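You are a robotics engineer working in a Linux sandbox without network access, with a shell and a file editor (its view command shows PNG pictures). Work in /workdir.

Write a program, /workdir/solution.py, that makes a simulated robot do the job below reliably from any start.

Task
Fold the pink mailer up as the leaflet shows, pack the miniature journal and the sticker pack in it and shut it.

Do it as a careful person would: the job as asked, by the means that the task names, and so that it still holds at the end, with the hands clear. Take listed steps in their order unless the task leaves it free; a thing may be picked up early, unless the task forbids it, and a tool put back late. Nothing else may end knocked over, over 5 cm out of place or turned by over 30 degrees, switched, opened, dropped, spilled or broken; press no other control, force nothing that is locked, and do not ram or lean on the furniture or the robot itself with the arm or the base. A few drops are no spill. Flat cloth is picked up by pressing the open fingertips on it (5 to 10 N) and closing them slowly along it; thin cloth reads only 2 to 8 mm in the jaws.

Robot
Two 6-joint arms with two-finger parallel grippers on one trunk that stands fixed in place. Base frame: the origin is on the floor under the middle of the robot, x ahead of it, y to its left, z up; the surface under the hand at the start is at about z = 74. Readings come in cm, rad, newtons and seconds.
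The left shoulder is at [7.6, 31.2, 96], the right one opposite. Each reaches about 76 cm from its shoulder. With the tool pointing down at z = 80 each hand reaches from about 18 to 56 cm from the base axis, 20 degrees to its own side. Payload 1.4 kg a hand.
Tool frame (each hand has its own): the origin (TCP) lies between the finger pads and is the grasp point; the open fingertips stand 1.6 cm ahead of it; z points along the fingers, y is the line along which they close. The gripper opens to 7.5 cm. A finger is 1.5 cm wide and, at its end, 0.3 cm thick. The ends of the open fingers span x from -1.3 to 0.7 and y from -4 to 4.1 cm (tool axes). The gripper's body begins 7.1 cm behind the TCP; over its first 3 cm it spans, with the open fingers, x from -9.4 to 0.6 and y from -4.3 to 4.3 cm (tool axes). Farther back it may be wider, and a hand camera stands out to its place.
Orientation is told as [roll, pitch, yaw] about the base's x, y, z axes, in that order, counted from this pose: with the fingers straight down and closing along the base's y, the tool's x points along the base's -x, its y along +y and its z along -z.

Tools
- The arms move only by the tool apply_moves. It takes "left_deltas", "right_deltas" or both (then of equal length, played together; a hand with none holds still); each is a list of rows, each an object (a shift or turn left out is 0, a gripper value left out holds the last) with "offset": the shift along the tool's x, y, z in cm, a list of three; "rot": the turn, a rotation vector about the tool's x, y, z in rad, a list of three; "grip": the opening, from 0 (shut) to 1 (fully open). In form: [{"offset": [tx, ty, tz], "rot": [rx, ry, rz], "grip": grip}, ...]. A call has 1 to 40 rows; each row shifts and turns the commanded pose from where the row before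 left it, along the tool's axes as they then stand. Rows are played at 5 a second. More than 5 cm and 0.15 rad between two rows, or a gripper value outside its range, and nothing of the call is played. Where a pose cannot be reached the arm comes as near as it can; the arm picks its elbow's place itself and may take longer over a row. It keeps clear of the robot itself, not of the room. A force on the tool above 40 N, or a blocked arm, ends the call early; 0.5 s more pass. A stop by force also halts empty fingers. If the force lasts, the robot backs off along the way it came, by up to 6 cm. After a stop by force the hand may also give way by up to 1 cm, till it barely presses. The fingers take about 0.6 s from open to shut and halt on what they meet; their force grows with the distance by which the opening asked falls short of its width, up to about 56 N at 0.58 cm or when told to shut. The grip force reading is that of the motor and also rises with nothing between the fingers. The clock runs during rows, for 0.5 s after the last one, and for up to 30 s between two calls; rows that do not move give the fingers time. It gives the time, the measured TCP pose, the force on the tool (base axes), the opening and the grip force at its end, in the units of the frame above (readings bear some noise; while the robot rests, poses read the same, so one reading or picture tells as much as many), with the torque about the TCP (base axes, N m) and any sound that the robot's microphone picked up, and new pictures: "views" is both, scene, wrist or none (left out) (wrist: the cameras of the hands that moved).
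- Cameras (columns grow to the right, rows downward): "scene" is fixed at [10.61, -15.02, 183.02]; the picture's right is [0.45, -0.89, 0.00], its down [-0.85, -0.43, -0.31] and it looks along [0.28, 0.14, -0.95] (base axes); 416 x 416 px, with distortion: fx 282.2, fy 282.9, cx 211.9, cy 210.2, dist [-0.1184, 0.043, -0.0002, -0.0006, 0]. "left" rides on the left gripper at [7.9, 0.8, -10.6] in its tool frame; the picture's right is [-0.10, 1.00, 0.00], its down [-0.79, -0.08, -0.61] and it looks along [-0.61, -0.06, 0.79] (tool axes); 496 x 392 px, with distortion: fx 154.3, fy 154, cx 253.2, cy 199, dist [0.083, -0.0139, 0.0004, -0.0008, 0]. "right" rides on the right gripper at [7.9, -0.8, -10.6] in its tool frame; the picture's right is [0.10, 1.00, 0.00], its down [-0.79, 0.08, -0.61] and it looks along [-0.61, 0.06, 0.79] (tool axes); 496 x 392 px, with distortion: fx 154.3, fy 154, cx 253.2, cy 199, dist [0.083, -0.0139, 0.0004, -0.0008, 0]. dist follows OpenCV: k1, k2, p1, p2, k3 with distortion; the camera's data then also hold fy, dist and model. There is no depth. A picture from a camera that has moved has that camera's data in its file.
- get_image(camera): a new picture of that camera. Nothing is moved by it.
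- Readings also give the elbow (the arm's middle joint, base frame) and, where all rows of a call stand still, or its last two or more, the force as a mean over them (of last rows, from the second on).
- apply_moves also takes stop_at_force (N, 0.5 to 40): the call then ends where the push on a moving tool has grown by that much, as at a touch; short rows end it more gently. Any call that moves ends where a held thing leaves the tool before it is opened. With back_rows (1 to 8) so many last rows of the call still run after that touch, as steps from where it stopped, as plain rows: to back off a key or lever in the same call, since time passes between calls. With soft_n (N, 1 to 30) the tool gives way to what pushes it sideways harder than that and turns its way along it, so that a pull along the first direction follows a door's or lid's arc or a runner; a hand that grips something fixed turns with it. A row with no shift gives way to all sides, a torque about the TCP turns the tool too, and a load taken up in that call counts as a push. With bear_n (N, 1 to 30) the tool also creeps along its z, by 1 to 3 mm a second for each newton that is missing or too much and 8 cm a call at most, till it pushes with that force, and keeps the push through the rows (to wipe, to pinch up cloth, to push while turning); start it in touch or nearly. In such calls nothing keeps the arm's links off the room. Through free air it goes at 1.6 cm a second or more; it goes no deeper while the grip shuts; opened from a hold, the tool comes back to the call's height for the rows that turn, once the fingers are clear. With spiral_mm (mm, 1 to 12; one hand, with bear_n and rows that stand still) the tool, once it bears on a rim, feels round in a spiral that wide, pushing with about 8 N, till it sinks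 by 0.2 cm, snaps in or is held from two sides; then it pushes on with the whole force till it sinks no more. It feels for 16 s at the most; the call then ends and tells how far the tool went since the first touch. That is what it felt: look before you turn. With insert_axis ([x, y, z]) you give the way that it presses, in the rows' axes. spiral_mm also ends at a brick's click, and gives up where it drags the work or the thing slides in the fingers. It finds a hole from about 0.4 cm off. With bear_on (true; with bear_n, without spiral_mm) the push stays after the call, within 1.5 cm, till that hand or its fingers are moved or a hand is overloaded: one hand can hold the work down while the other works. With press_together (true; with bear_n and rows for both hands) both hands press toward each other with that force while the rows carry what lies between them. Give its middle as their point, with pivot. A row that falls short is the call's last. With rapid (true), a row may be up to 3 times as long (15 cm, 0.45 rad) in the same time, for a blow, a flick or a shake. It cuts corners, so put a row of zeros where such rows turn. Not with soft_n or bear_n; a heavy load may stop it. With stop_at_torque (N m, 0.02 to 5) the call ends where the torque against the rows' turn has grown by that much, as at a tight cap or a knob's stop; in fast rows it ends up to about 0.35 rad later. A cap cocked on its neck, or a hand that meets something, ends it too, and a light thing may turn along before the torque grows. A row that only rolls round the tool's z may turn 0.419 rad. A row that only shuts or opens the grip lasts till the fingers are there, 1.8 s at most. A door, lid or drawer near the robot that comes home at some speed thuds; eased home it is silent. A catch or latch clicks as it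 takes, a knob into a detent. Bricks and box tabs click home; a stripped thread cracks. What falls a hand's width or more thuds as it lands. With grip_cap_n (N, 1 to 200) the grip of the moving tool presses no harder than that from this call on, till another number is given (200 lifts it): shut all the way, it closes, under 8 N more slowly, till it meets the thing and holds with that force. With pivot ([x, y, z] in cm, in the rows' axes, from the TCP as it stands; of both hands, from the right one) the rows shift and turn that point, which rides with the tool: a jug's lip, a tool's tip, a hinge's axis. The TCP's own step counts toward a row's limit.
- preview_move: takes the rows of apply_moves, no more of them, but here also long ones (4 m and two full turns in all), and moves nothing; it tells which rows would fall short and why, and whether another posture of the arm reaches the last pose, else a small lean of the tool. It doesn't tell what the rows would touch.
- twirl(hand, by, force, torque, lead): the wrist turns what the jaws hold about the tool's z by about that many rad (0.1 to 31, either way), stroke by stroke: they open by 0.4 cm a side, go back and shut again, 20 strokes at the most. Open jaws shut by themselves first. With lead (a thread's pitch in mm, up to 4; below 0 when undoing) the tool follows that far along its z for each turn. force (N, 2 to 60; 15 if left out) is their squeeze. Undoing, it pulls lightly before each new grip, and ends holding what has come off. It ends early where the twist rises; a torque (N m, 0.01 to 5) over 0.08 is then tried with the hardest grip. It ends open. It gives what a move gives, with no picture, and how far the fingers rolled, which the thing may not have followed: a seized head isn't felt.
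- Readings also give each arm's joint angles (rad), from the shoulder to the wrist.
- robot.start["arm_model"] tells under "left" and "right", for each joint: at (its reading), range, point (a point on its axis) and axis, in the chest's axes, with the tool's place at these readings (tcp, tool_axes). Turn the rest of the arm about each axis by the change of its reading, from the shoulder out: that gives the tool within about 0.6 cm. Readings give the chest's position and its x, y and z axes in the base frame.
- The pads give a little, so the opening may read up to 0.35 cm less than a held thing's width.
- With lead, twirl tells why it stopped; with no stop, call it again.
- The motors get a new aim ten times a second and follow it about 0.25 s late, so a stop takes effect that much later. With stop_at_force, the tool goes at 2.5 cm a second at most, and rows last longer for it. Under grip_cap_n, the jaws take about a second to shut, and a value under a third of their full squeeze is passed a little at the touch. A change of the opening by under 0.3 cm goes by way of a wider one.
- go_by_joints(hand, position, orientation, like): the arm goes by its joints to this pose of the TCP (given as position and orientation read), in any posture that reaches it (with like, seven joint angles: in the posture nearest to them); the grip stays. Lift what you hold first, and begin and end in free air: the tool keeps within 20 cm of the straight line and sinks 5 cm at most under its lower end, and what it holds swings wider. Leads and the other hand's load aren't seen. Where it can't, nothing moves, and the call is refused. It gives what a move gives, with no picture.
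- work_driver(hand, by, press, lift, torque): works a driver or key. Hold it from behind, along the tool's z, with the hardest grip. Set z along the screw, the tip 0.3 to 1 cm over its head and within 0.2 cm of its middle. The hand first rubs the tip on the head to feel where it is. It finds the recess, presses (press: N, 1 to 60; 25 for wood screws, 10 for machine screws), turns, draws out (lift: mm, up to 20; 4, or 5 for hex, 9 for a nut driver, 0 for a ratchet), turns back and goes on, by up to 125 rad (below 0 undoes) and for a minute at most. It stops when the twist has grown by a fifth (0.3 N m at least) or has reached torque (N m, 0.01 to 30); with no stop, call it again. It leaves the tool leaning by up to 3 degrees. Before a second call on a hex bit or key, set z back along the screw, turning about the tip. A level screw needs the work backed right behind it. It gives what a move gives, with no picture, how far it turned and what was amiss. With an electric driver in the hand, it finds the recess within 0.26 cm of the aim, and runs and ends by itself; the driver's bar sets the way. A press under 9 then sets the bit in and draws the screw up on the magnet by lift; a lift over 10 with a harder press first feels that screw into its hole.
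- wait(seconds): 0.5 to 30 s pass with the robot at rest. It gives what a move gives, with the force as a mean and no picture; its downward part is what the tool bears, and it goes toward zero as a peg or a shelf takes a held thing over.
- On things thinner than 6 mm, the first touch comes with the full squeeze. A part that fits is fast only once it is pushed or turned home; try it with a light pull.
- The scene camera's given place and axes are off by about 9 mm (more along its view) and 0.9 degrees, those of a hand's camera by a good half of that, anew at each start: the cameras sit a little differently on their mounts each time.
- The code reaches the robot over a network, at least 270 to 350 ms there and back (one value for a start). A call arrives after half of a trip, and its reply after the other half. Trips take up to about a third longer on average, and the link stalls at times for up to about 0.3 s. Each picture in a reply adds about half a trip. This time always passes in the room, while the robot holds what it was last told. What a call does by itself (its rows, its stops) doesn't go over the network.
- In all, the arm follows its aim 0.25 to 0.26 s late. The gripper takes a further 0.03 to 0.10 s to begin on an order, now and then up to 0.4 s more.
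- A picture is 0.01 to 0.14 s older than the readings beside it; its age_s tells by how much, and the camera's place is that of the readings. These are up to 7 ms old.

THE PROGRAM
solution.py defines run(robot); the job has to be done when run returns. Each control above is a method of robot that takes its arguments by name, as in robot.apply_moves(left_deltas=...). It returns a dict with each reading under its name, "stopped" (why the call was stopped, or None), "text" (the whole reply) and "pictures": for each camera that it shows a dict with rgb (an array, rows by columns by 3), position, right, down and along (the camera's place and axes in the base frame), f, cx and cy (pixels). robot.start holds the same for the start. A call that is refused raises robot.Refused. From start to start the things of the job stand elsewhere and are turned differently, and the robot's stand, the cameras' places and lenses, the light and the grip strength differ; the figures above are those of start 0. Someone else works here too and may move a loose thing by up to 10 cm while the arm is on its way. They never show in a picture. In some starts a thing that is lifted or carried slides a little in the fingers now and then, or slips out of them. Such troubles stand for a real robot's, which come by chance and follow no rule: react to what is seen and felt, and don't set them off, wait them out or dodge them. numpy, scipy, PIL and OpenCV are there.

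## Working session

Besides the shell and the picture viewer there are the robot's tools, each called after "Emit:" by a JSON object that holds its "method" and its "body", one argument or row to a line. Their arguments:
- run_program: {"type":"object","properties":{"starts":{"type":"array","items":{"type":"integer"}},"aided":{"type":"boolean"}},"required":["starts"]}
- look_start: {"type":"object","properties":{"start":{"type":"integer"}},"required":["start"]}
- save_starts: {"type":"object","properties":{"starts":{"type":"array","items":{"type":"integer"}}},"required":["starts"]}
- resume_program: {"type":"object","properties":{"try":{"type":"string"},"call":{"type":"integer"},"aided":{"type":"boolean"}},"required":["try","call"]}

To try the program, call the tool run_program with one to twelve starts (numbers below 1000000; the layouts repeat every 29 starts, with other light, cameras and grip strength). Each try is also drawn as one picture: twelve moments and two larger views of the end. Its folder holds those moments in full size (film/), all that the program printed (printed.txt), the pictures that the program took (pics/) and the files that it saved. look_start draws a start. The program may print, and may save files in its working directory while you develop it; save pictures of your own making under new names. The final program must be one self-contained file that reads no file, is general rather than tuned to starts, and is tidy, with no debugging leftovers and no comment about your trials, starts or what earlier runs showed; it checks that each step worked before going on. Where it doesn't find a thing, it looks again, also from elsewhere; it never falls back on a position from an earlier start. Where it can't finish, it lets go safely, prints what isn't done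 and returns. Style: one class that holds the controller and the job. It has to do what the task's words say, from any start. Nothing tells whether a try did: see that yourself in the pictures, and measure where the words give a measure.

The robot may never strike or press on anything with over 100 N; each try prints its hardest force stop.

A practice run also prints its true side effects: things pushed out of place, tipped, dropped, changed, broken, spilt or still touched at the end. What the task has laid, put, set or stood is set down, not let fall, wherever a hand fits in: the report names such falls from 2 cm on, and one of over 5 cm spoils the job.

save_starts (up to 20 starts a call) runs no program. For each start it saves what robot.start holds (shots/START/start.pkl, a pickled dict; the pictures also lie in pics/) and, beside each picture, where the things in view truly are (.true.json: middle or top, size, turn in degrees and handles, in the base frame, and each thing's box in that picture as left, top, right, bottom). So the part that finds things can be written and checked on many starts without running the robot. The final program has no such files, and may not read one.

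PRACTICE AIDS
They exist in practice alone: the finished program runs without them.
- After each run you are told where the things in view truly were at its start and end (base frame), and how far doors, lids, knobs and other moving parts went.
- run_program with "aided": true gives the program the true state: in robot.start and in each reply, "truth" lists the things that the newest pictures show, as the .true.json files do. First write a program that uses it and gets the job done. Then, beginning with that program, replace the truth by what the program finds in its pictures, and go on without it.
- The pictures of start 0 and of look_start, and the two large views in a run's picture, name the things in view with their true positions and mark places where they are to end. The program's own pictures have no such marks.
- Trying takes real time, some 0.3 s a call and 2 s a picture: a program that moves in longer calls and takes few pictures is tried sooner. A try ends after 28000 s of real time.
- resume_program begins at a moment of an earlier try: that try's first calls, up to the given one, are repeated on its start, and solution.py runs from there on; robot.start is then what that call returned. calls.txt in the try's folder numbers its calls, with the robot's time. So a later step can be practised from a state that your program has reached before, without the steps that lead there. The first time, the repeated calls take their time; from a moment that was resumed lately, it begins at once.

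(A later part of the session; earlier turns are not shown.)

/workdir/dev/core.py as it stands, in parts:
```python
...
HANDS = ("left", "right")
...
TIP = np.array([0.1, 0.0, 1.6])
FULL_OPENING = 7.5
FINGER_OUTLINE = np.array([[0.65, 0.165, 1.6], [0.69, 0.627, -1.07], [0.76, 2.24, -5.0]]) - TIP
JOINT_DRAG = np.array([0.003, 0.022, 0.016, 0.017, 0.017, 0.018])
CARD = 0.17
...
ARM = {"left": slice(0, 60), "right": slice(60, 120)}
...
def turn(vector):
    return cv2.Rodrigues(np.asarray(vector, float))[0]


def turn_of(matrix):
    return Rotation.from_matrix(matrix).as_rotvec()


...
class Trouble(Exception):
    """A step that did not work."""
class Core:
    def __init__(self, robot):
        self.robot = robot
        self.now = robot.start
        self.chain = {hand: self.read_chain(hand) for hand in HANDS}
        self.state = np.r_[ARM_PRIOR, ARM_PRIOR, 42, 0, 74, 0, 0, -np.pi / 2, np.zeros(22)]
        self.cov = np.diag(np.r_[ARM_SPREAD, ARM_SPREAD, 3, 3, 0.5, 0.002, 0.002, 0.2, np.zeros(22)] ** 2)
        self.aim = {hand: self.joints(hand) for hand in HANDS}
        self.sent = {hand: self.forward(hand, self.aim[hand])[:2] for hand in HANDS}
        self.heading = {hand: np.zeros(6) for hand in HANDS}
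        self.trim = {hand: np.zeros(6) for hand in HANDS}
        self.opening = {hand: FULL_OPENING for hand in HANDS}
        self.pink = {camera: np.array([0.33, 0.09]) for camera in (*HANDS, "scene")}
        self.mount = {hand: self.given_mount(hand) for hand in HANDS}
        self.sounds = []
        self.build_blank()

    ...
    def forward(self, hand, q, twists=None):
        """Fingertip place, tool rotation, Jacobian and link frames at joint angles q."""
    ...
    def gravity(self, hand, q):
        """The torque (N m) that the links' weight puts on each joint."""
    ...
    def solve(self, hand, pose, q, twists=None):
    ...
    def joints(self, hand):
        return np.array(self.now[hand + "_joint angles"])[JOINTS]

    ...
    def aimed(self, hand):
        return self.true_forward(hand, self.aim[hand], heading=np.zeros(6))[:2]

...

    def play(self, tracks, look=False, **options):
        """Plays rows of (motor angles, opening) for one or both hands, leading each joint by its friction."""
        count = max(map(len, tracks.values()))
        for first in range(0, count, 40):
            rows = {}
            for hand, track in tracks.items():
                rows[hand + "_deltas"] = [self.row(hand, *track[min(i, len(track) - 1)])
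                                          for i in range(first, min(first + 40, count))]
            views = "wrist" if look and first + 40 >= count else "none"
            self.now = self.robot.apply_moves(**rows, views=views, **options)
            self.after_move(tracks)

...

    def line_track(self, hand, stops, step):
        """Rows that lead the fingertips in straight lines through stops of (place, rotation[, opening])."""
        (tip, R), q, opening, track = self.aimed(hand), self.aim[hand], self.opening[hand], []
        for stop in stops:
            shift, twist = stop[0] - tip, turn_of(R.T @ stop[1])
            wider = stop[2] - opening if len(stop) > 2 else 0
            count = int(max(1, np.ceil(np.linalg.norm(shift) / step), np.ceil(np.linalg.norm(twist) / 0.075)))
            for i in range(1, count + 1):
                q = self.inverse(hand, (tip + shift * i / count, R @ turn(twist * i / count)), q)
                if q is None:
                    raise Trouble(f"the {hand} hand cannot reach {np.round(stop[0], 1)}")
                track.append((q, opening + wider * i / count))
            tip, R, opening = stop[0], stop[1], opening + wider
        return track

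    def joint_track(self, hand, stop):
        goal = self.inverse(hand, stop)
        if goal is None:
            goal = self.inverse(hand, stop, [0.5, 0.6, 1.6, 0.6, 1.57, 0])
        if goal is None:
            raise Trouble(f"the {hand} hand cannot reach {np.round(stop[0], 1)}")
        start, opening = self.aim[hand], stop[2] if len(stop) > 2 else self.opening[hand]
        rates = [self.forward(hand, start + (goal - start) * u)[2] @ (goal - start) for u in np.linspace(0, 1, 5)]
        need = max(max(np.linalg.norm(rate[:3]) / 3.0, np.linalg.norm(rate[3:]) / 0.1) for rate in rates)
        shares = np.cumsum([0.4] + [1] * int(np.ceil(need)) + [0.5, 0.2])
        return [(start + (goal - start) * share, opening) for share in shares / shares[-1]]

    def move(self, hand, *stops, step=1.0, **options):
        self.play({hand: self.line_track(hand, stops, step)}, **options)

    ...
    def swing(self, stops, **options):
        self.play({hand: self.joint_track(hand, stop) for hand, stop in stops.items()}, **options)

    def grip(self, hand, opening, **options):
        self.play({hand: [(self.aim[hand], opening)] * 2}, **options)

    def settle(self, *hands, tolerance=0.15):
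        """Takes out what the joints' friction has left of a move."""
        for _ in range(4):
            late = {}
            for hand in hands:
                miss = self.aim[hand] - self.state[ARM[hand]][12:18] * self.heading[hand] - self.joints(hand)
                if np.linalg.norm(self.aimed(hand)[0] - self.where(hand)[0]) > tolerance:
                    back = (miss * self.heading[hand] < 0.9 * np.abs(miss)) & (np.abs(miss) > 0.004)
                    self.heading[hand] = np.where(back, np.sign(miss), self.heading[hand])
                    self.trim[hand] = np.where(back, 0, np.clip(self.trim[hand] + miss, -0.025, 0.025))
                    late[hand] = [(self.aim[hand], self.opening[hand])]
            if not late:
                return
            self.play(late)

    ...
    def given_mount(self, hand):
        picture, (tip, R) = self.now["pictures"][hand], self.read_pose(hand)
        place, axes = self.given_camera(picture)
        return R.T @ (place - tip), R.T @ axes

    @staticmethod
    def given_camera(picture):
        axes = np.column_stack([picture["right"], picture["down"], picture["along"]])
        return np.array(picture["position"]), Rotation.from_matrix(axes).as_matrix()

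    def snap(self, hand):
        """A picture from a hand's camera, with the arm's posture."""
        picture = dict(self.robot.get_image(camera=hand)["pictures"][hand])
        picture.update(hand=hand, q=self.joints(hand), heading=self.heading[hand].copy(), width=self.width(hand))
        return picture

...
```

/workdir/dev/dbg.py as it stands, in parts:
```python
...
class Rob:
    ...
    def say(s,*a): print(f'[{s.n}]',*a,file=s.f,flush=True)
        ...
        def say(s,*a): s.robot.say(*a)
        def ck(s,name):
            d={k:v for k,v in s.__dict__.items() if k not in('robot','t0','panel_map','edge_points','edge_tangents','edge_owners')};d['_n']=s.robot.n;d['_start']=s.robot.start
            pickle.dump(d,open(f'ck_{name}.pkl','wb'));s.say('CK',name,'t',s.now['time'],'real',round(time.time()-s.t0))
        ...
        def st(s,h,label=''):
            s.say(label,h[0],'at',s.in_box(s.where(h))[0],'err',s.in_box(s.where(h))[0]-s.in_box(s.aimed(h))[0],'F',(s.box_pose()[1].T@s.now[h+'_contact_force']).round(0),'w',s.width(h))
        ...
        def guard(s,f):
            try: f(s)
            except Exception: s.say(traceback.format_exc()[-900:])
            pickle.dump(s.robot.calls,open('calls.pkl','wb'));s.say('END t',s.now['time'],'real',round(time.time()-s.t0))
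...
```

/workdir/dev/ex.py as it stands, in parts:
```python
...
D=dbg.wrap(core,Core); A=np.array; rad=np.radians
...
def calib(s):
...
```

```bash
cd /workdir; cat runs/011_start12/log.txt | cut -c1-250 | head -20; cat dev/rebuild.py; cat dev/an2.py; ls view start0/pics; ls runs/011_start12
```

```text
[135] TEXT right hand out of reach, approached as far as the arm can: row 2 (row 2: the arm would meet the robot's body; short by 0.8 cm and 0.07 rad)
[137] TEXT left hand out of reach, approached as far as the arm can: row 6 (row 6: the arm would meet the robot's body; short by 1.0 cm and 0.035 rad)
[139] TEXT left hand out of reach, approached as far as the arm can: row 2 (row 2: the arm would meet the robot's body; short by 0.7 cm and 0.052 rad)
[151] Traceback (most recent call last):
  File "/workdir/dev/dbg.py", line 63, in guard
    try: f(s)
         ~^^^
  File "solution.py", line 24, in exp
    s.row=r2;a0=dict(s.aim);s.play(T);del s.row
                            ~~~~~~^^^
  File "/workdir/dev/core.py", line 222, in play
    self.now = self.robot.apply_moves(**rows, views=views, **options)
               ~~~~~~~~~~~~~~~~~~~~~~^^^^^^^^^^^^^^^^^^^^^^^^^^^^^^^^
  File "/workdir/dev/dbg.py", line 20, in f
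    r=getattr(s.r,name)(**k);s.n+=1;s.note(r)
           ~~~~~~~~~~~~^^
import sys; sys.path.insert(0,'dev')
from ex import *
import pickle,types
def rebuild(run,start):
    st=pickle.load(open(f'shots/{start}/start.pkl','rb'));s=Core(types.SimpleNamespace(start=st));log=[]
    C=pickle.load(open(f'runs/{run}/calls.pkl','rb'));cmd={h:s.read_pose(h) for h in HANDS};qc={h:s.joints(h) for h in HANDS};qp=dict(qc);hd={h:np.zeros(6) for h in HANDS}
    for name,k,r in C:
        s.now=r;e={}
        for h in HANDS:
            q=s.solve(h,s.read_pose(h),s.joints(h)) if h+'_position' in r else None
            if name=='wait' and h in log[-1]: log[-1][h]['q2']=q
            if h+'_deltas' not in k: continue
            seq=[]
            for row in k[h+'_deltas']:
                p,R=cmd[h];R1=R@turn(row['rot']);cmd[h]=(p-R@TIP+R@row['offset']+R1@TIP,R1);qc[h]=s.solve(h,cmd[h],qc[h]);seq.append(qc[h])
            d=q-qp[h];hd[h]=np.where(abs(d)>.003,np.sign(qc[h]-q),hd[h]);qp[h]=q
            e[h]=dict(seq=A(seq),q=q,aim=q,d=d,hd=hd[h].copy(),g=s.gravity(h,q),F=np.r_[r[h+'_contact_force'],r[h+'_torque']],J=s.forward(h,q)[2],R=s.forward(h,q)[1])
        if e: log.append(e)
    pickle.dump(log,open(f'runs/{run}/servo.pkl','wb'))
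rebuild('011_start12',12)
import pickle,numpy as np,cv2
np.set_printoptions(precision=2,suppress=True,linewidth=200)
L=pickle.load(open('runs/011_start12/servo.pkl','rb'))
im=np.full((4*200,6*260,3),255,np.uint8)
for hi,h in enumerate(('left','right')):
    g=lambda k:np.array([l[h][k] for l in L]);E=(np.array([l[h]['seq'][-1] for l in L])-g('q'))*1000;H=g('hd');G=g('g');Dq=g('d')
    V=np.array([l[h]['seq'][-1]-l[h]['seq'][max(-2,-len(l[h]['seq']))] for l in L])
    print(h,'creep',np.std([l[h]['q2']-l[h]['q'] for l in L if 'q2' in l[h]],0)*1000,'tip err',np.sqrt(np.mean([(l[h]['J'][:3]@(l[h]['q']-l[h]['aim']))**2 for l in L],0)))
    Rs=[]
    for j in range(6):
        X=np.c_[H[:,j],H[:,j]*abs(G[:,j]),G[:,j],np.ones(len(H))];c=np.linalg.solve(X.T@X+np.diag([0,.1,.1,.1]),X.T@E[:,j]);Rs.append(E[:,j]-X@c);print(j,c,'res',Rs[-1].std().round(2),'g',G[:,j].mean().round(2),G[:,j].std().round(2))
        for k,x in enumerate((np.arcsinh(Dq[:,j]/.01)*25,(G[:,j]-G[:,j].mean())/(G[:,j].std()+1e-6)*45)):
            o=np.array([130+260*j,100+200*(2*hi+k)]);cv2.line(im,o-[120,0],o+[120,0],(0,0,0));cv2.line(im,o-[0,90],o+[0,90],(0,0,0))
            for a,b,v in zip(x,E[:,j],V[:,j]): cv2.circle(im,(o+[a,-b*2.2]).astype(int),2,(0,0,255) if abs(v)>.02 else (255,0,0) if abs(v)<.006 else (0,160,0),-1)
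    print('tip after',np.sqrt(np.mean([(l[h]['J'][:3]@r/1000)**2 for l,r in zip(L,np.array(Rs).T)],0)))
cv2.imwrite('view/a.png',im)
start0/pics:
000_left.json
000_left.png
000_right.json
000_right.png
000_scene.json
000_scene.png

view:
a.png
calls.pkl
calls.txt
film
film.png
log.txt
ov
pics
printed.txt
servo.pkl
solution.py
```

```bash
cd /workdir; python3 - <<'E'
import pickle,json
c=pickle.load(open('runs/010_start1/calls.pkl','rb'))
n,k,r=c[-1]
print(n,k if n!='apply_moves' else '', list(r.keys()))
for n,k,r in c[::-1]:
    if r.get('truth') and len(r['truth'])>10:
        for t in r['truth']: print(json.dumps(t)[:420])
        break
E
```

```text
wait {'seconds': 10} ['stopped', 'time', 'left_position', 'left_orientation', 'left_contact_force', 'left_mean force', 'left_torque', 'left_width', 'left_finger_force', 'left_joint angles', 'left_elbow', 'right_position', 'right_orientation', 'right_contact_force', 'right_mean force', 'right_torque', 'right_width', 'right_finger_force', 'right_joint angles', 'right_elbow', 'chest position', 'chest axes', 'truth']
{"name": "pink mailer", "centre": [37.6, -0.9, 74.1], "size": [19.6, 11.8, 0.3], "yaw": -84.0, "tilt": 0, "foot_top_z": [74.0, 74.3]}
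{"name": "miniature journal", "centre": [31.5, 42.5, 74.9], "size": [5.4, 7.8, 1.8], "yaw": 28.0, "tilt": 0, "foot_top_z": [74.0, 75.8]}
{"name": "pink mailer inside", "top": [38.0, -0.9, 74.3], "size": [15.2, 9.1], "yaw": -84.0}
{"name": "sticker pack", "centre": [26.7, -28.2, 74.8], "size": [5.0, 7.0, 1.6], "yaw": 44.0, "tilt": 0, "foot_top_z": [74.0, 75.6]}
{"name": "pink mailer right inner wall", "centre": [39.6, -20.1, 74.2], "handles": [[39.8, -22.2, 74.2]], "moves": "turns", "axis": [-0.99, -0.1, 0.0], "pivot": [39.3, -17.2, 74.2], "now": 0.0, "shut_open": [90.0, 0.0]}
{"name": "pink mailer right wall top", "centre": [39.3, -16.9, 74.2], "moves": "turns", "axis": [-0.99, -0.1, 0.0], "pivot": [39.2, -16.6, 74.1], "now": 0.0, "shut_open": [90.0, 0.0]}
{"name": "pink mailer back wall", "centre": [46.4, 0.0, 74.1], "moves": "turns", "axis": [0.1, -0.99, 0.0], "pivot": [43.4, -0.3, 74.1], "now": 0.0, "shut_open": [90.0, 0.0]}
{"name": "pink mailer front wall", "centre": [28.8, -1.8, 74.1], "moves": "turns", "axis": [-0.1, 0.99, 0.0], "pivot": [31.7, -1.5, 74.1], "now": 0.0, "shut_open": [90.0, 0.0]}
{"name": "pink mailer right outer wall", "centre": [38.9, -13.6, 74.1], "moves": "turns", "axis": [-0.99, -0.1, 0.0], "pivot": [38.6, -10.7, 74.1], "now": 0.0, "shut_open": [90.0, 0.0]}
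{"name": "pink mailer left outer wall", "centre": [36.2, 11.8, 74.1], "moves": "turns", "axis": [0.99, 0.1, 0.0], "pivot": [36.6, 8.9, 74.1], "now": 0.0, "shut_open": [90.0, 0.0]}
{"name": "pink mailer right back ear", "centre": [47.5, -12.1, 74.1], "handles": [[47.3, -14.2, 74.2]], "moves": "turns", "axis": [-0.99, -0.1, 0.0], "pivot": [47.4, -9.4, 74.1], "now": 0.0, "shut_open": [90.0, 0.0]}
{"name": "pink mailer right front ear", "centre": [30.2, -13.9, 74.2], "handles": [[30.8, -15.9, 74.2]], "moves": "turns", "axis": [-0.99, -0.1, 0.0], "pivot": [29.7, -11.3, 74.1], "now": 0.0, "shut_open": [90.0, 0.0]}
{"name": "pink mailer left back ear", "centre": [45.0, 12.0, 74.1], "handles": [[44.4, 14.1, 74.2]], "moves": "turns", "axis": [0.99, 0.1, 0.0], "pivot": [45.5, 9.4, 74.1], "now": 0.0, "shut_open": [90.0, 0.0]}
{"name": "pink mailer left front ear", "centre": [27.6, 10.2, 74.2], "handles": [[27.8, 12.3, 74.2]], "moves": "turns", "axis": [0.99, 0.1, 0.0], "pivot": [27.7, 7.6, 74.1], "now": 0.0, "shut_open": [90.0, 0.0]}
{"name": "pink mailer left wall top", "centre": [35.9, 15.1, 74.2], "moves": "turns", "axis": [0.99, 0.1, 0.0], "pivot": [35.9, 14.7, 74.2], "now": -0.0, "shut_open": [90.0, 0.0]}
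{"name": "pink mailer lid", "centre": [55.0, 0.9, 74.1], "moves": "turns", "axis": [0.1, -0.99, 0.0], "pivot": [49.3, 0.3, 74.1], "now": -0.0, "shut_open": [90.0, 0.0]}
```

```bash
cd /workdir; sed -i "s#'rb'))\$#'rb'))[:105]#" dev/an2.py; head -4 dev/an2.py; python3 dev/an2.py; python3 - <<'E'
import pickle,json
c=pickle.load(open('runs/011_start12/calls.pkl','rb'))
for i in (134,136,138):
    n,k,r=c[i];print({a:b for a,b in r.items() if a!='truth' and 'chest' not in a})
E
```

```text
import pickle,numpy as np,cv2
np.set_printoptions(precision=2,suppress=True,linewidth=200)
L=pickle.load(open('runs/011_start12/servo.pkl','rb'))[:105]
im=np.full((4*200,6*260,3),255,np.uint8)
left creep [0.68 1.11 1.26 8.66 4.21 7.93] tip err [0. 0. 0.]
0 [6.35 0.   0.   1.4 ] res 2.61 g 0.0 0.0
1 [ 5.94  2.07 -0.83  4.17] res 6.65 g 7.72 2.59
2 [ 4.02  2.98 -1.57  4.5 ] res 4.88 g 4.48 0.53
3 [17.38  6.33 -5.74 -0.43] res 8.57 g 0.61 0.38
4 [ 10.86  20.5  -15.46   0.15] res 6.99 g 0.13 0.12
5 [16.45  0.04 -0.09  0.48] res 7.07 g -0.0 0.0
tip after [0.21 0.14 0.28]
right creep [ 1.75  2.43  2.68 13.16  6.61  8.5 ] tip err [0. 0. 0.]
0 [ 7.22  0.    0.   -1.4 ] res 3.84 g 0.0 0.0
1 [13.67  0.98 -1.1   3.87] res 9.6 g 7.57 2.45
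2 [ 0.93  2.87 -0.54  9.73] res 11.71 g 4.69 0.43
3 [18.17  6.55 -8.98 -6.33] res 14.45 g 0.58 0.43
4 [ 12.34   7.05 -15.12   1.33] res 9.64 g 0.06 0.15
5 [15.15 -0.05  0.12 -2.95] res 7.97 g -0.0 0.0
tip after [0.4  0.22 0.49]
{'stopped': None, 'time': 370.2, 'left_position': [28.15, 23.38, 82.94], 'left_orientation': [-0.162, -0.604, -0.058], 'left_contact_force': [5.0, -0.8, 0.2], 'left_torque': [0.11, 0.04, -0.01], 'left_width': 0.0, 'left_finger_force': 42.6, 'left_joint angles': [0.215, -0.342, 0.0, 2.834, 0.03, 1.499, 0.129], 'left_elbow': [-0.69, 31.49, 120.9], 'right_position': [30.52, -20.88, 84.51], 'right_orientation': [-0.442, -0.77, 0.857], 'right_contact_force': [1.7, -2.3, 2.6], 'right_torque': [-0.03, 0.15, 0.1], 'right_width': 0.0, 'right_finger_force': 42.2, 'right_joint angles': [0.524, -0.354, 0.0, 2.932, -0.284, 1.77, -0.243], 'right_elbow': [-0.21, -33.59, 120.81], 'right hand out of reach, approached as far as the arm can': "row 2 (row 2: the arm would meet the robot's body; short by 0.8 cm and 0.07 rad)", "left joints allow a turn about the tool's z of": [1.92, -1.745], "right joints allow a turn about the tool's z of": [0.0, -1.222]}
{'stopped': None, 'time': 373.9, 'left_position': [27.0, 23.82, 89.5], 'left_orientation': [-0.112, -0.599, 0.002], 'left_contact_force': [1.5, 1.6, -4.7], 'left_torque': [-0.05, -0.13, -0.06], 'left_width': 0.0, 'left_finger_force': 42.1, 'left_joint angles': [0.278, -0.593, 0.0, 2.651, 0.476, 1.618, 0.229], 'left_elbow': [-6.31, 33.5, 117.91], 'left hand out of reach, approached as far as the arm can': "row 6 (row 6: the arm would meet the robot's body; short by 1.0 cm and 0.035 rad)", 'right_position': [35.0, -19.66, 89.89], 'right_orientation': [-0.452, -0.803, 0.872], 'right_contact_force': [-0.6, 1.9, -4.4], 'right_torque':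 [0.05, -0.12, -0.09], 'right_width': 0.0, 'right_finger_force': 41.9, 'right_joint angles': [0.457, -0.344, 0.0, 2.684, -0.086, 1.71, -0.286], 'right_elbow': [-0.2, -33.08, 120.79], "left joints allow a turn about the tool's z of": [0.0, -1.92], "right joints allow a turn about the tool's z of": [2.443, -1.745]}
{'stopped': None, 'time': 377.0, 'left_position': [26.99, 23.83, 89.53], 'left_orientation': [-0.11, -0.599, 0.002], 'left_contact_force': [-0.4, 1.2, -3.9], 'left_torque': [-0.04, -0.08, -0.08], 'left_width': 0.0, 'left_finger_force': 42.4, 'left_joint angles': [0.278, -0.593, 0.0, 2.651, 0.478, 1.62, 0.23], 'left_elbow': [-6.31, 33.5, 117.91], 'left hand out of reach, approached as far as the arm can': "row 2 (row 2: the arm would meet the robot's body; short by 0.7 cm and 0.052 rad)", 'right_position': [35.28, -21.21, 87.94], 'right_orientation': [-0.442, -0.756, 0.868], 'right_contact_force': [-0.6, 1.4, 3.4], 'right_torque': [-0.03, 0.12, -0.09], 'right_width': 0.0, 'right_finger_force': 42.9, 'right_joint angles': [0.391, -0.281, 0.0, 2.707, -0.134, 1.667, -0.34], 'right_elbow': [1.11, -32.0, 121.42], "left joints allow a turn about the tool's z of": [0.0, -1.92], "right joints allow a turn about the tool's z of": [2.618, -1.745]}
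```

View /workdir/view/a.png

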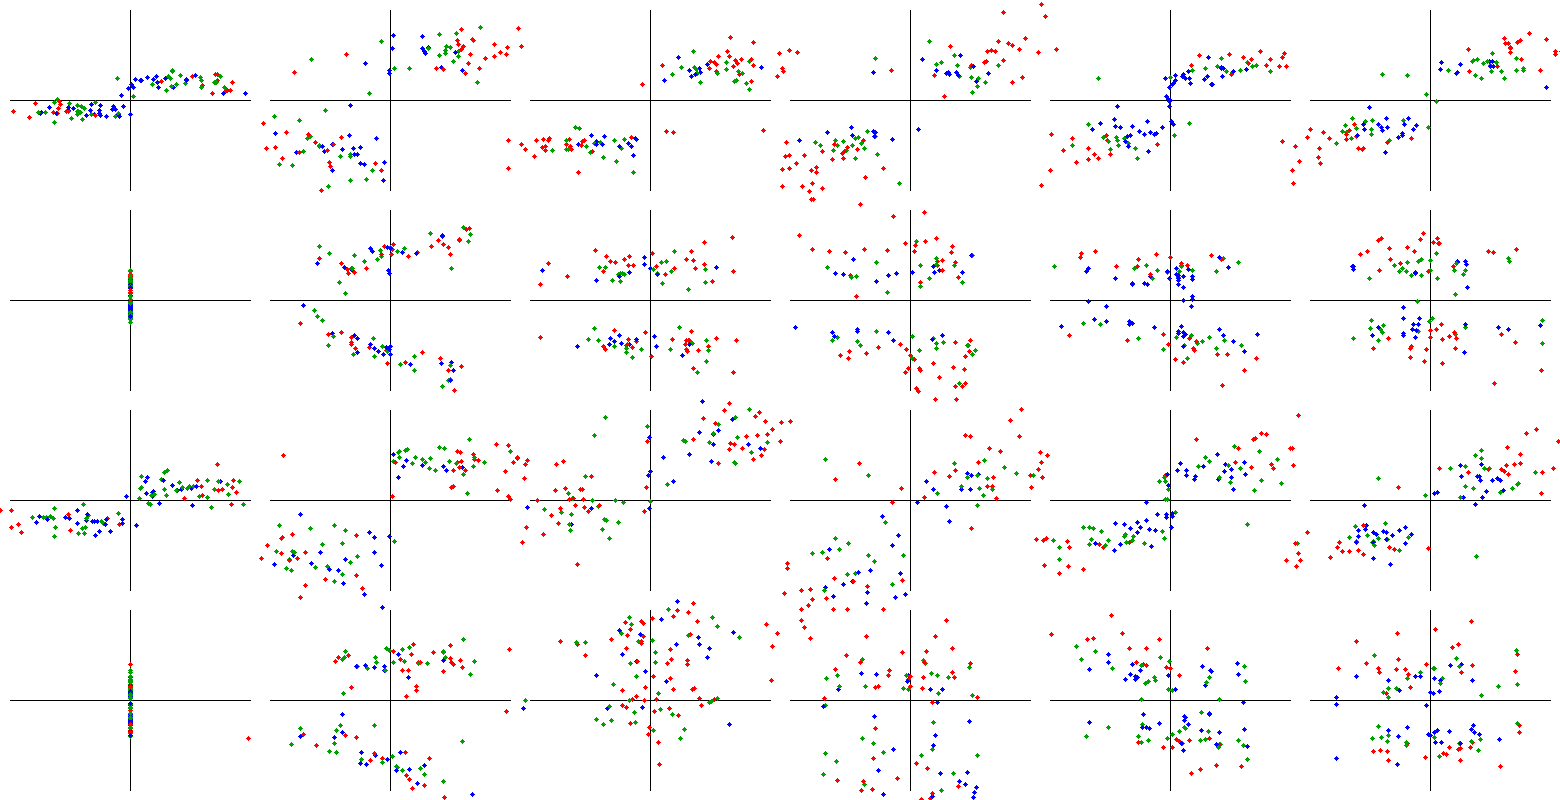

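```bash
cd /workdir; cat > dev/an3.py <<'E'
import pickle,numpy as np
np.set_printoptions(precision=2,suppress=True,linewidth=200)
L=pickle.load(open('runs/011_start12/servo.pkl','rb'))
for h in ('left','right'):
    for i in range(0,len(L),6):
        e=np.array([l[h]['J']@(l[h]['seq'][-1]-l[h]['q']-np.sign(l[h]['d'])*np.array([6,6+2.1*l[h]['g'][1],17,20,15,17])/1000) for l in L[i:i+6]])
        print(h,i,np.median(e,0)*[1,1,1,57,57,57])
E
python3 dev/an3.py | grep right; python3 dev/an3.py | grep left | tail -6; python3 - <<'E'
import pickle,json
c=pickle.load(open('runs/011_start12/calls.pkl','rb'))
print([(i,r['stopped']) for i,(n,k,r) in enumerate(c) if r['stopped']])
print([(i,r['right_position']) for i,(n,k,r) in enumerate(c) if r['right_joint angles'][3]>2.75])
E
```

```text
right 0 [ 0.06 -0.04  0.16  0.02 -0.4  -0.16]
right 6 [ 0.12  0.09  0.3   0.04 -0.48  0.19]
right 12 [-0.01 -0.08  0.04  0.01  0.04 -0.09]
right 18 [-0.02 -0.15 -0.24 -0.12 -0.13 -0.04]
right 24 [-0.16 -0.07 -0.2   0.01 -0.07 -0.22]
right 30 [-0.05 -0.07 -0.1  -0.01 -0.48  0.04]
right 36 [-0.03 -0.11 -0.06  0.15 -0.52 -0.08]
right 42 [-0.25 -0.12 -0.04 -0.02 -0.37  0.05]
right 48 [ 0.31  0.11  0.61  0.31 -1.81 -0.07]
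right 54 [-0.21 -0.02 -0.07 -0.21 -0.33  0.18]
right 60 [-0.08  0.02 -0.14  0.27 -0.58 -0.07]
right 66 [-0.36 -0.12 -0.17  0.08  0.27  0.01]
right 72 [-0.09 -0.34 -0.13 -0.29 -0.43  0.04]
right 78 [-0.2  -0.16 -0.04  0.02 -0.59  0.03]
right 84 [-0.17 -0.21 -0.06  0.04 -0.51  0.3 ]
right 90 [-0.09 -0.52 -0.19 -0.28 -0.64 -0.26]
right 96 [-0.05 -0.3   0.08  0.03 -0.94  0.05]
right 102 [-0.24 -0.28 -0.11 -0.68 -0.3  -0.13]
right 108 [ 1.03  0.79  0.05 -3.68 -9.43 -6.6 ]
right 114 [ 0.75 -0.42  1.41 -2.67 -9.73 -7.14]
right 120 [ 0.21 -0.58  0.93 -1.6  -6.94 -6.79]
left 90 [ 0.18 -0.14  0.26 -0.05 -0.54 -0.29]
left 96 [ 0.48 -0.08  0.27  0.03 -0.96  0.05]
left 102 [ 0.23  0.05  0.1   0.3  -0.34  0.24]
left 108 [-1.14  3.53  2.54  5.36  3.47  3.55]
left 114 [-1.29  4.36  3.69  5.73  3.21  3.86]
left 120 [-1.2   3.81  3.92  5.59  3.63  3.83]
[]
[(133, [31.13, -21.7, 85.81]), (134, [30.52, -20.88, 84.51]), (135, [31.45, -19.68, 84.03])]
```

```bash
cd /workdir; cat > dev/an4.py <<'E'
import pickle,numpy as np
np.set_printoptions(precision=2,suppress=True,linewidth=200)
L=pickle.load(open('runs/011_start12/servo.pkl','rb'))[:105]
for h in ('left','right'):
    g=lambda k:np.array([l[h][k] for l in L]);E=(np.array([l[h]['seq'][-1] for l in L])-g('q'))*1000;G=g('g')
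    T=np.array([l[h]['J'].T@(l[h]['F']*[.01,.01,.01,1,1,1]) for l in L])
    for j in range(6):
        X=np.c_[T[:,j],G[:,j],np.ones(len(T))];c=np.linalg.solve(X.T@X+np.diag([0,.1,.1]),X.T@E[:,j]);r=E[:,j]-X@c;print(h,j,c,'res',r.std().round(2),1.48*np.median(abs(r)).round(2),'sd',E[:,j].std().round(1))
E
python3 dev/an4.py
```

```text
left 0 [-2.93  0.    1.56] res 6.45 8.3916 sd 6.9
left 1 [ 7.08 -0.14 -0.73] res 22.0 30.2364 sd 23.3
left 2 [-7.14 -1.02  2.33] res 7.17 6.2456 sd 18.2
left 3 [ 6.75 -8.45 -0.3 ] res 20.09 22.2444 sd 23.3
left 4 [ -0.33 -36.01   2.7 ] res 15.63 20.7644 sd 16.3
left 5 [-35.96  -0.18   0.56] res 17.04 21.4748 sd 17.9
right 0 [-4.2   0.   -2.19] res 7.49 8.51 sd 8.2
right 1 [  6.67   0.7  -10.01] res 21.71 29.9404 sd 22.7
right 2 [-6.51  4.99 -8.7 ] res 10.48 10.6116 sd 17.6
right 3 [  6.99 -10.95  -7.62] res 24.27 30.1032 sd 27.3
right 4 [  7.08 -50.95   1.63] res 15.17 17.316 sd 17.4
right 5 [-39.68  -0.02  -2.99] res 15.67 18.8256 sd 17.1
```

```bash
cd /workdir; cat start0/pics/000_left.json; echo; head -c 600 runs/011_start12/calls.txt; python3 - <<'E'
import pickle,glob
p,_=pickle.load(open(sorted(glob.glob('runs/007_start1/ov/*.pkl'))[3],'rb'))
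print({k:v for k,v in p.items() if k not in('rgb','state','found')})
c=pickle.load(open('runs/007_start1/calls.pkl','rb'))
print([list(r.keys()) for n,k,r in c if n=='get_image'][0])
E
```

```text
{"position": [17.97, 47.77, 112.12], "right": [0.0806, 0.9968, -0.0016], "down": [0.7905, -0.0629, 0.6093], "along": [0.6072, -0.0504, -0.7929], "f": 154.3, "cx": 253.2, "cy": 199.0, "fy": 154.0, "dist": [0.083, -0.0139, 0.0004, -0.0008, 0], "model": "radial", "age_s": 0.023}
1 4.0 s apply_moves
2 8.1 s apply_moves
3 9.9 s wait
4 13.4 s apply_moves
5 16.6 s apply_moves
6 20.6 s apply_moves
7 26.1 s apply_moves
8 27.9 s wait
9 31.8 s apply_moves
10 34.1 s apply_moves
11 35.5 s apply_moves
12 37.0 s apply_moves
13 38.8 s wait
14 40.2 s apply_moves
15 46.2 s apply_moves
16 47.9 s apply_moves
17 52.6 s apply_moves
18 54.4 s wait
19 56.8 s apply_moves
20 64.4 s apply_moves
21 70.4 s apply_moves
22 71.9 s apply_moves
23 73.7 s wait
24 75.1 s apply_moves
25 77.2 s apply_moves
26 79.1 s apply_moves
27 82.8 s apply_moves
28 84.6 s wait
29 87.6 s apply_moves
30 90.3 s apply_{'position': array([28.02,  5.83, 86.97]), 'right': array([0.2602, 0.9019, 0.3448]), 'down': array([ 0.1049, -0.3814,  0.9184]), 'along': array([ 0.9599, -0.2028, -0.1938]), 'f': 154.3, 'cx': 253.2, 'cy': 199.0, 'fy': 154.0, 'dist': array([ 0.083 , -0.0139,  0.0004, -0.0008,  0.    ]), 'model': 'radial', 'age_s': 0.02, 'hand': 'left', 'q': array([0.845, 0.503, 1.883, 0.243, 2.173, 0.365]), 'heading': array([ 1., -1.,  1., -1.,  1.,  1.]), 'width': 0.0}
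['stopped', 'taken', 'truth']
```

Emit:
{"method": "look_start", "body": {
  "start": 1
}}

```text
time: 0.0
left_position: [35.41, 17.94, 95.14]
left_orientation: [0.007, -0.011, -0.007]
left_contact_force: [0.5, 0.1, 0.0]
left_torque: [-0.01, -0.02, -0.04]
left_width: 7.5
left_finger_force: 0.0
left_joint angles: [0.347, 0.33, 0.0, 1.55, 1.253, 1.581, 0.34]
left_elbow: [15.9, 26.39, 121.01]
right_position: [30.62, -13.2, 95.06]
right_orientation: [0.012, 0.003, 0.009]
right_contact_force: [0.9, -0.7, -0.6]
right_torque: [0.06, -0.01, 0.07]
right_width: 7.5
right_finger_force: 0.0
right_joint angles: [0.52, 0.244, 0.0, 1.669, 1.225, 1.559, 0.511]
right_elbow: [13.31, -25.8, 121.59]
chest position: [0.02, 0.0, 96.01]
chest axes: [[1.0, -0.0002, 0.0], [0.0002, 1.0, 0.0], [0.0, 0.0, 1.0]]
pictures: runs/012_start1/pics/000_scene.png, runs/012_start1/pics/000_right.png, runs/012_start1/pics/000_left.png
```

View /workdir/runs/012_start1/pics/000_scene.png

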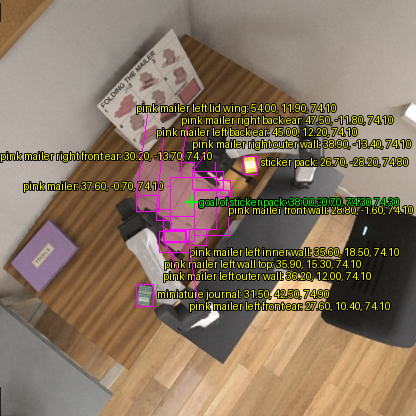

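```bash
cd /workdir; python3 - <<'E'
import re
s=open('dev/core.py').read()
a=s.index("    def play(self");b=s.index("    def line_track")
s=s[:a]+'''    def play(self, tracks, **options):
        """Plays rows of (motor angles, opening) for one or both hands."""
        count, done = max(map(len, tracks.values())), 0
        while done < count or any(self.behind[hand] for hand in tracks):
            rows = {hand + "_deltas": [] for hand in tracks}
            for _ in range(40):
                if done < count or any(self.behind[hand] for hand in tracks):
                    for hand, track in tracks.items():
                        rows[hand + "_deltas"].append(self.row(hand, *track[min(done, len(track) - 1)]))
                    done += 1
            self.now = self.robot.apply_moves(**rows, **options)
            self.after_move(tracks)

    def after_move(self, hands):
        short = [f"{key}: {value}" for key, value in self.now.items() if "out of reach" in key]
        if self.now["stopped"] or short:
            for hand in hands:
                self.aim[hand], self.behind[hand] = self.joints(hand), False
                self.sent[hand] = self.forward(hand, self.aim[hand] + self.lead(hand) * bool(short))[:2]
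            raise Trouble(f"a move ended early ({self.now['stopped'] or short[0]})")

    def lead(self, hand):
        """How far the motors must be told beyond their aim, against friction, weight and play."""
        load = self.gravity(hand, self.aim[hand])
        scale, bias = self.servo[hand].T
        drag = (JOINT_DRAG + JOINT_DRAG_PER_LOAD * np.abs(load)) * scale - self.state[ARM[hand]][12:18]
        return drag * self.heading[hand] + JOINT_BIAS_PER_LOAD * load + bias + self.trim[hand]

    def learn_servo(self, hand):
        """Refines each joint's friction and bias by what a move through free air has left."""
        drag = (JOINT_DRAG + JOINT_DRAG_PER_LOAD * np.abs(self.gravity(hand, self.aim[hand]))) * self.heading[hand]
        for j in np.flatnonzero(np.abs(self.heading[hand]) > 0.99):
            h, cov = np.array([drag[j], 1]), self.servo_cov[hand][j] + np.diag([0, 0.0004 ** 2])
            gain = cov @ h / (h @ cov @ h + JOINT_SCATTER[j] ** 2)
            self.servo[hand][j] += gain * np.clip(self.joint_miss(hand)[j] + self.trim[hand][j], -0.015, 0.015)
            self.servo_cov[hand][j] = cov - np.outer(gain, h @ cov)

    def joint_miss(self, hand):
        return self.aim[hand] - self.state[ARM[hand]][12:18] * self.heading[hand] - self.joints(hand)

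    def row(self, hand, q, opening):
        self.heading[hand] = np.clip(self.heading[hand] + (q - self.aim[hand]) / 0.005, -1, 1)
        self.trim[hand] *= np.exp(-np.abs(q - self.aim[hand]) / 0.05)
        self.aim[hand], self.opening[hand] = q, opening
        (tip0, R0), (tip1, R1) = self.sent[hand], self.forward(hand, q + self.lead(hand))[:2]
        offset, rot = R0.T @ (tip1 - R1 @ TIP - tip0) + TIP, turn_of(R0.T @ R1)
        excess = max(1, np.linalg.norm(offset) / 4.8, np.linalg.norm(rot) / 0.145)
        offset, rot = np.round(offset / excess, 2), np.round(rot / excess, 3)
        self.behind[hand] = excess > 1
        self.sent[hand] = tip0 + R0 @ (offset - TIP + turn(rot) @ TIP), R0 @ turn(rot)
        return dict(offset=offset.tolist(), rot=rot.tolist(), grip=float(np.clip(opening / FULL_OPENING, 0, 1)))

    def anchor(self, hand):
        """Tells the arm its pose anew, as rows only add to a command that a stop leaves unknown."""
        tip, R = self.sent[hand]
        orientation = Rotation.from_matrix(R @ np.diag([-1.0, 1, -1])).as_euler("xyz")
        self.now = self.robot.go_by_joints(hand=hand, position=(tip - R @ TIP).tolist(), orientation=orientation.tolist(),
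                                           like=list(self.now[hand + "_joint angles"]))

'''+s[b:]
s=s.replace("JOINT_DRAG = np.array([0.003, 0.022, 0.016, 0.017, 0.017, 0.018])","""JOINT_DRAG = np.array([0.0065, 0.006, 0.005, 0.014, 0.014, 0.016])
JOINT_DRAG_PER_LOAD = np.array([0, 0.0021, 0.003, 0.005, 0, 0])
JOINT_BIAS_PER_LOAD = np.array([0, -0.0003, -0.00055, -0.006, -0.01, 0])
JOINT_SCATTER = np.array([0.003, 0.006, 0.005, 0.009, 0.007, 0.008])""")
s=s.replace("""        self.opening = {hand: FULL""","""        self.behind = {hand: False for hand in HANDS}
        self.servo = {hand: np.tile([1.0, 0], (6, 1)) for hand in HANDS}
        self.servo_cov = {hand: np.tile(np.diag([0.15, 0.004]) ** 2, (6, 1, 1)) for hand in HANDS}
        self.opening = {hand: FULL""")
s=s.replace("miss = self.aim[hand] - self.state[ARM[hand]][12:18] * self.heading[hand] - self.joints(hand)\n                if","miss = self.joint_miss(hand)\n                if")
s=s.replace("""        self.mount = {hand: self.given_mount(hand) for hand in HANDS}
""","""        self.told_mount = {hand: self.given_mount(hand) for hand in HANDS}
        self.mount = dict(self.told_mount)
""")
s=s.replace("""        picture.update(hand=hand, q=self.joints(hand), heading""","""        place, axes = self.given_camera(picture)
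        R = axes @ self.told_mount[hand][1].T
        q = self.solve(hand, (place - R @ self.told_mount[hand][0], R), self.joints(hand))
        picture.update(hand=hand, q=self.joints(hand) if q is None else q, heading""")
s=s.replace("""for hand, stop in stops.items()}, **options)

    def grip""","""for hand, stop in stops.items()}, **options)
        for hand in stops:
            self.learn_servo(hand)

    def grip""")
s=s.replace("[0.5, 0.2])","[0.5, 0.2, 0.05])")
open('dev/core.py','w').write(s)
E
cat > solution.py <<'E'
import sys; sys.path.insert(0,'/workdir/dev')
from ex import *
def exp(s):
    calib(s)
    for h in HANDS:
        s.st(h,'before');t=s.now['time'];s.anchor(h);s.st(h,'anchored');s.say(s.now['time']-t)
        p,R=s.aimed(h)
        for d in ([3,0,-3],[0,0,0],[0,3,0],[0,0,-3],[0,0,0]): s.move(h,(p+d,R));s.st(h)
        s.say(s.servo[h].T*[[1],[1000]])
    s.ck('cal')
def run(robot): D(robot).guard(exp)
E
```

```text
(no output)
```

Emit:
{"method": "run_program", "body": {
  "starts": [1],
  "aided": true
}}

```text
start 1: the program ran to its end; ended at 204 s after 85 calls; force stops 0; side effects: none; picture: runs/013_start1/film.png
truly, at the start (base frame, cm): pink mailer middle [37.6, -0.7, 74.1], turned -84.0 degrees; miniature journal middle [31.5, 42.5, 74.9], turned 28.0 degrees; pink mailer inside top [38.0, -0.7, 74.3], turned -84.0 degrees; sticker pack middle [26.7, -28.2, 74.8], turned 44.0 degrees; pink mailer right front ear middle [30.2, -13.7, 74.1], turned to -0.0 degrees (shut 90.0, open 0.0); pink mailer left inner wall middle [35.6, 18.5, 74.1], turned to 0.0 degrees (shut 90.0, open 0.0); pink mailer left wall top middle [35.9, 15.3, 74.1], turned to 0.0 degrees (shut 90.0, open 0.0); pink mailer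 left outer wall middle [36.2, 12.0, 74.1], turned to -0.0 degrees (shut 90.0, open 0.0); pink mailer right outer wall middle [38.9, -13.4, 74.1], turned to -0.0 degrees (shut 90.0, open 0.0); pink mailer right wall top middle [39.2, -16.7, 74.1], turned to 0.0 degrees (shut 90.0, open 0.0); pink mailer right inner wall middle [39.6, -19.9, 74.1], turned to 0.0 degrees (shut 90.0, open 0.0); pink mailer left front ear middle [27.6, 10.4, 74.1], turned to -0.0 degrees (shut 90.0, open 0.0); pink mailer left back ear middle [45.0, 12.2, 74.1], turned to 0.0 degrees (shut 90.0, open 0.0); pink mailer front wall middle [28.8, -1.6, 74.1], turned to 0.0 degrees (shut 90.0, open 0.0); pink mailer right back ear middle [47.5, -11.8, 74.1], turned to 0.0 degrees (shut 90.0, open 0.0); pink mailer left lid wing middle [54.0, 11.9, 74.1], turned to 0.0 degrees (shut 90.0, open 0.0)
truly, at the end (base frame, cm): pink mailer middle [37.6, -0.7, 74.1], turned -84.0 degrees; miniature journal middle [31.5, 42.5, 74.9], turned 28.0 degrees; pink mailer inside top [38.0, -0.7, 74.3], turned -84.0 degrees; sticker pack middle [26.7, -28.2, 74.8], turned 44.0 degrees; pink mailer right inner wall middle [39.6, -19.9, 74.1], turned to 0.0 degrees (shut 90.0, open 0.0); pink mailer left inner wall middle [35.6, 18.5, 74.1], turned to 0.0 degrees (shut 90.0, open 0.0); pink mailer right wall top middle [39.2, -16.7, 74.1], turned to 0.0 degrees (shut 90.0, open 0.0); pink mailer right front ear middle [30.2, -13.7, 74.1], turned to -0.0 degrees (shut 90.0, open 0.0); pink mailer left wall top middle [35.9, 15.3, 74.1], turned to 0.0 degrees (shut 90.0, open 0.0); pink mailer right outer wall middle [38.9, -13.4, 74.1], turned to -0.0 degrees (shut 90.0, open 0.0); pink mailer left outer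 wall middle [36.2, 12.0, 74.1], turned to -0.0 degrees (shut 90.0, open 0.0); pink mailer left front ear middle [27.6, 10.4, 74.1], turned to -0.0 degrees (shut 90.0, open 0.0); pink mailer left back ear middle [45.0, 12.2, 74.1], turned to 0.0 degrees (shut 90.0, open 0.0); pink mailer right back ear middle [47.5, -11.8, 74.1], turned to 0.0 degrees (shut 90.0, open 0.0); pink mailer front wall middle [28.8, -1.6, 74.1], turned to 0.0 degrees (shut 90.0, open 0.0); pink mailer left lid wing middle [54.0, 11.9, 74.1], turned to 0.0 degrees (shut 90.0, open 0.0)
truly, parts that move: pink mailer right front ear turns from 90 (shut) to 0 (open) degrees: -0 at the start, -0 to -0 on the way, -0 at the end; pink mailer left inner wall turns from 90 (shut) to 0 (open) degrees: 0 at the start, 0 to 0 on the way, 0 at the end; pink mailer left wall top turns from 90 (shut) to 0 (open) degrees: 0 at the start, 0 to 0 on the way, 0 at the end; pink mailer left outer wall turns from 90 (shut) to 0 (open) degrees: -0 at the start, -0 to -0 on the way, -0 at the end; pink mailer right outer wall turns from 90 (shut) to 0 (open) degrees: -0 at the start, -0 to -0 on the way, -0 at the end; pink mailer right wall top turns from 90 (shut) to 0 (open) degrees: 0 at the start, 0 to 0 on the way, 0 at the end; pink mailer right inner wall turns from 90 (shut) to 0 (open) degrees: 0 at the start, 0 to 0 on the way, 0 at the end; pink mailer left front ear turns from 90 (shut) to 0 (open) degrees: -0 at the start, -0 to -0 on the way, -0 at the end
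```

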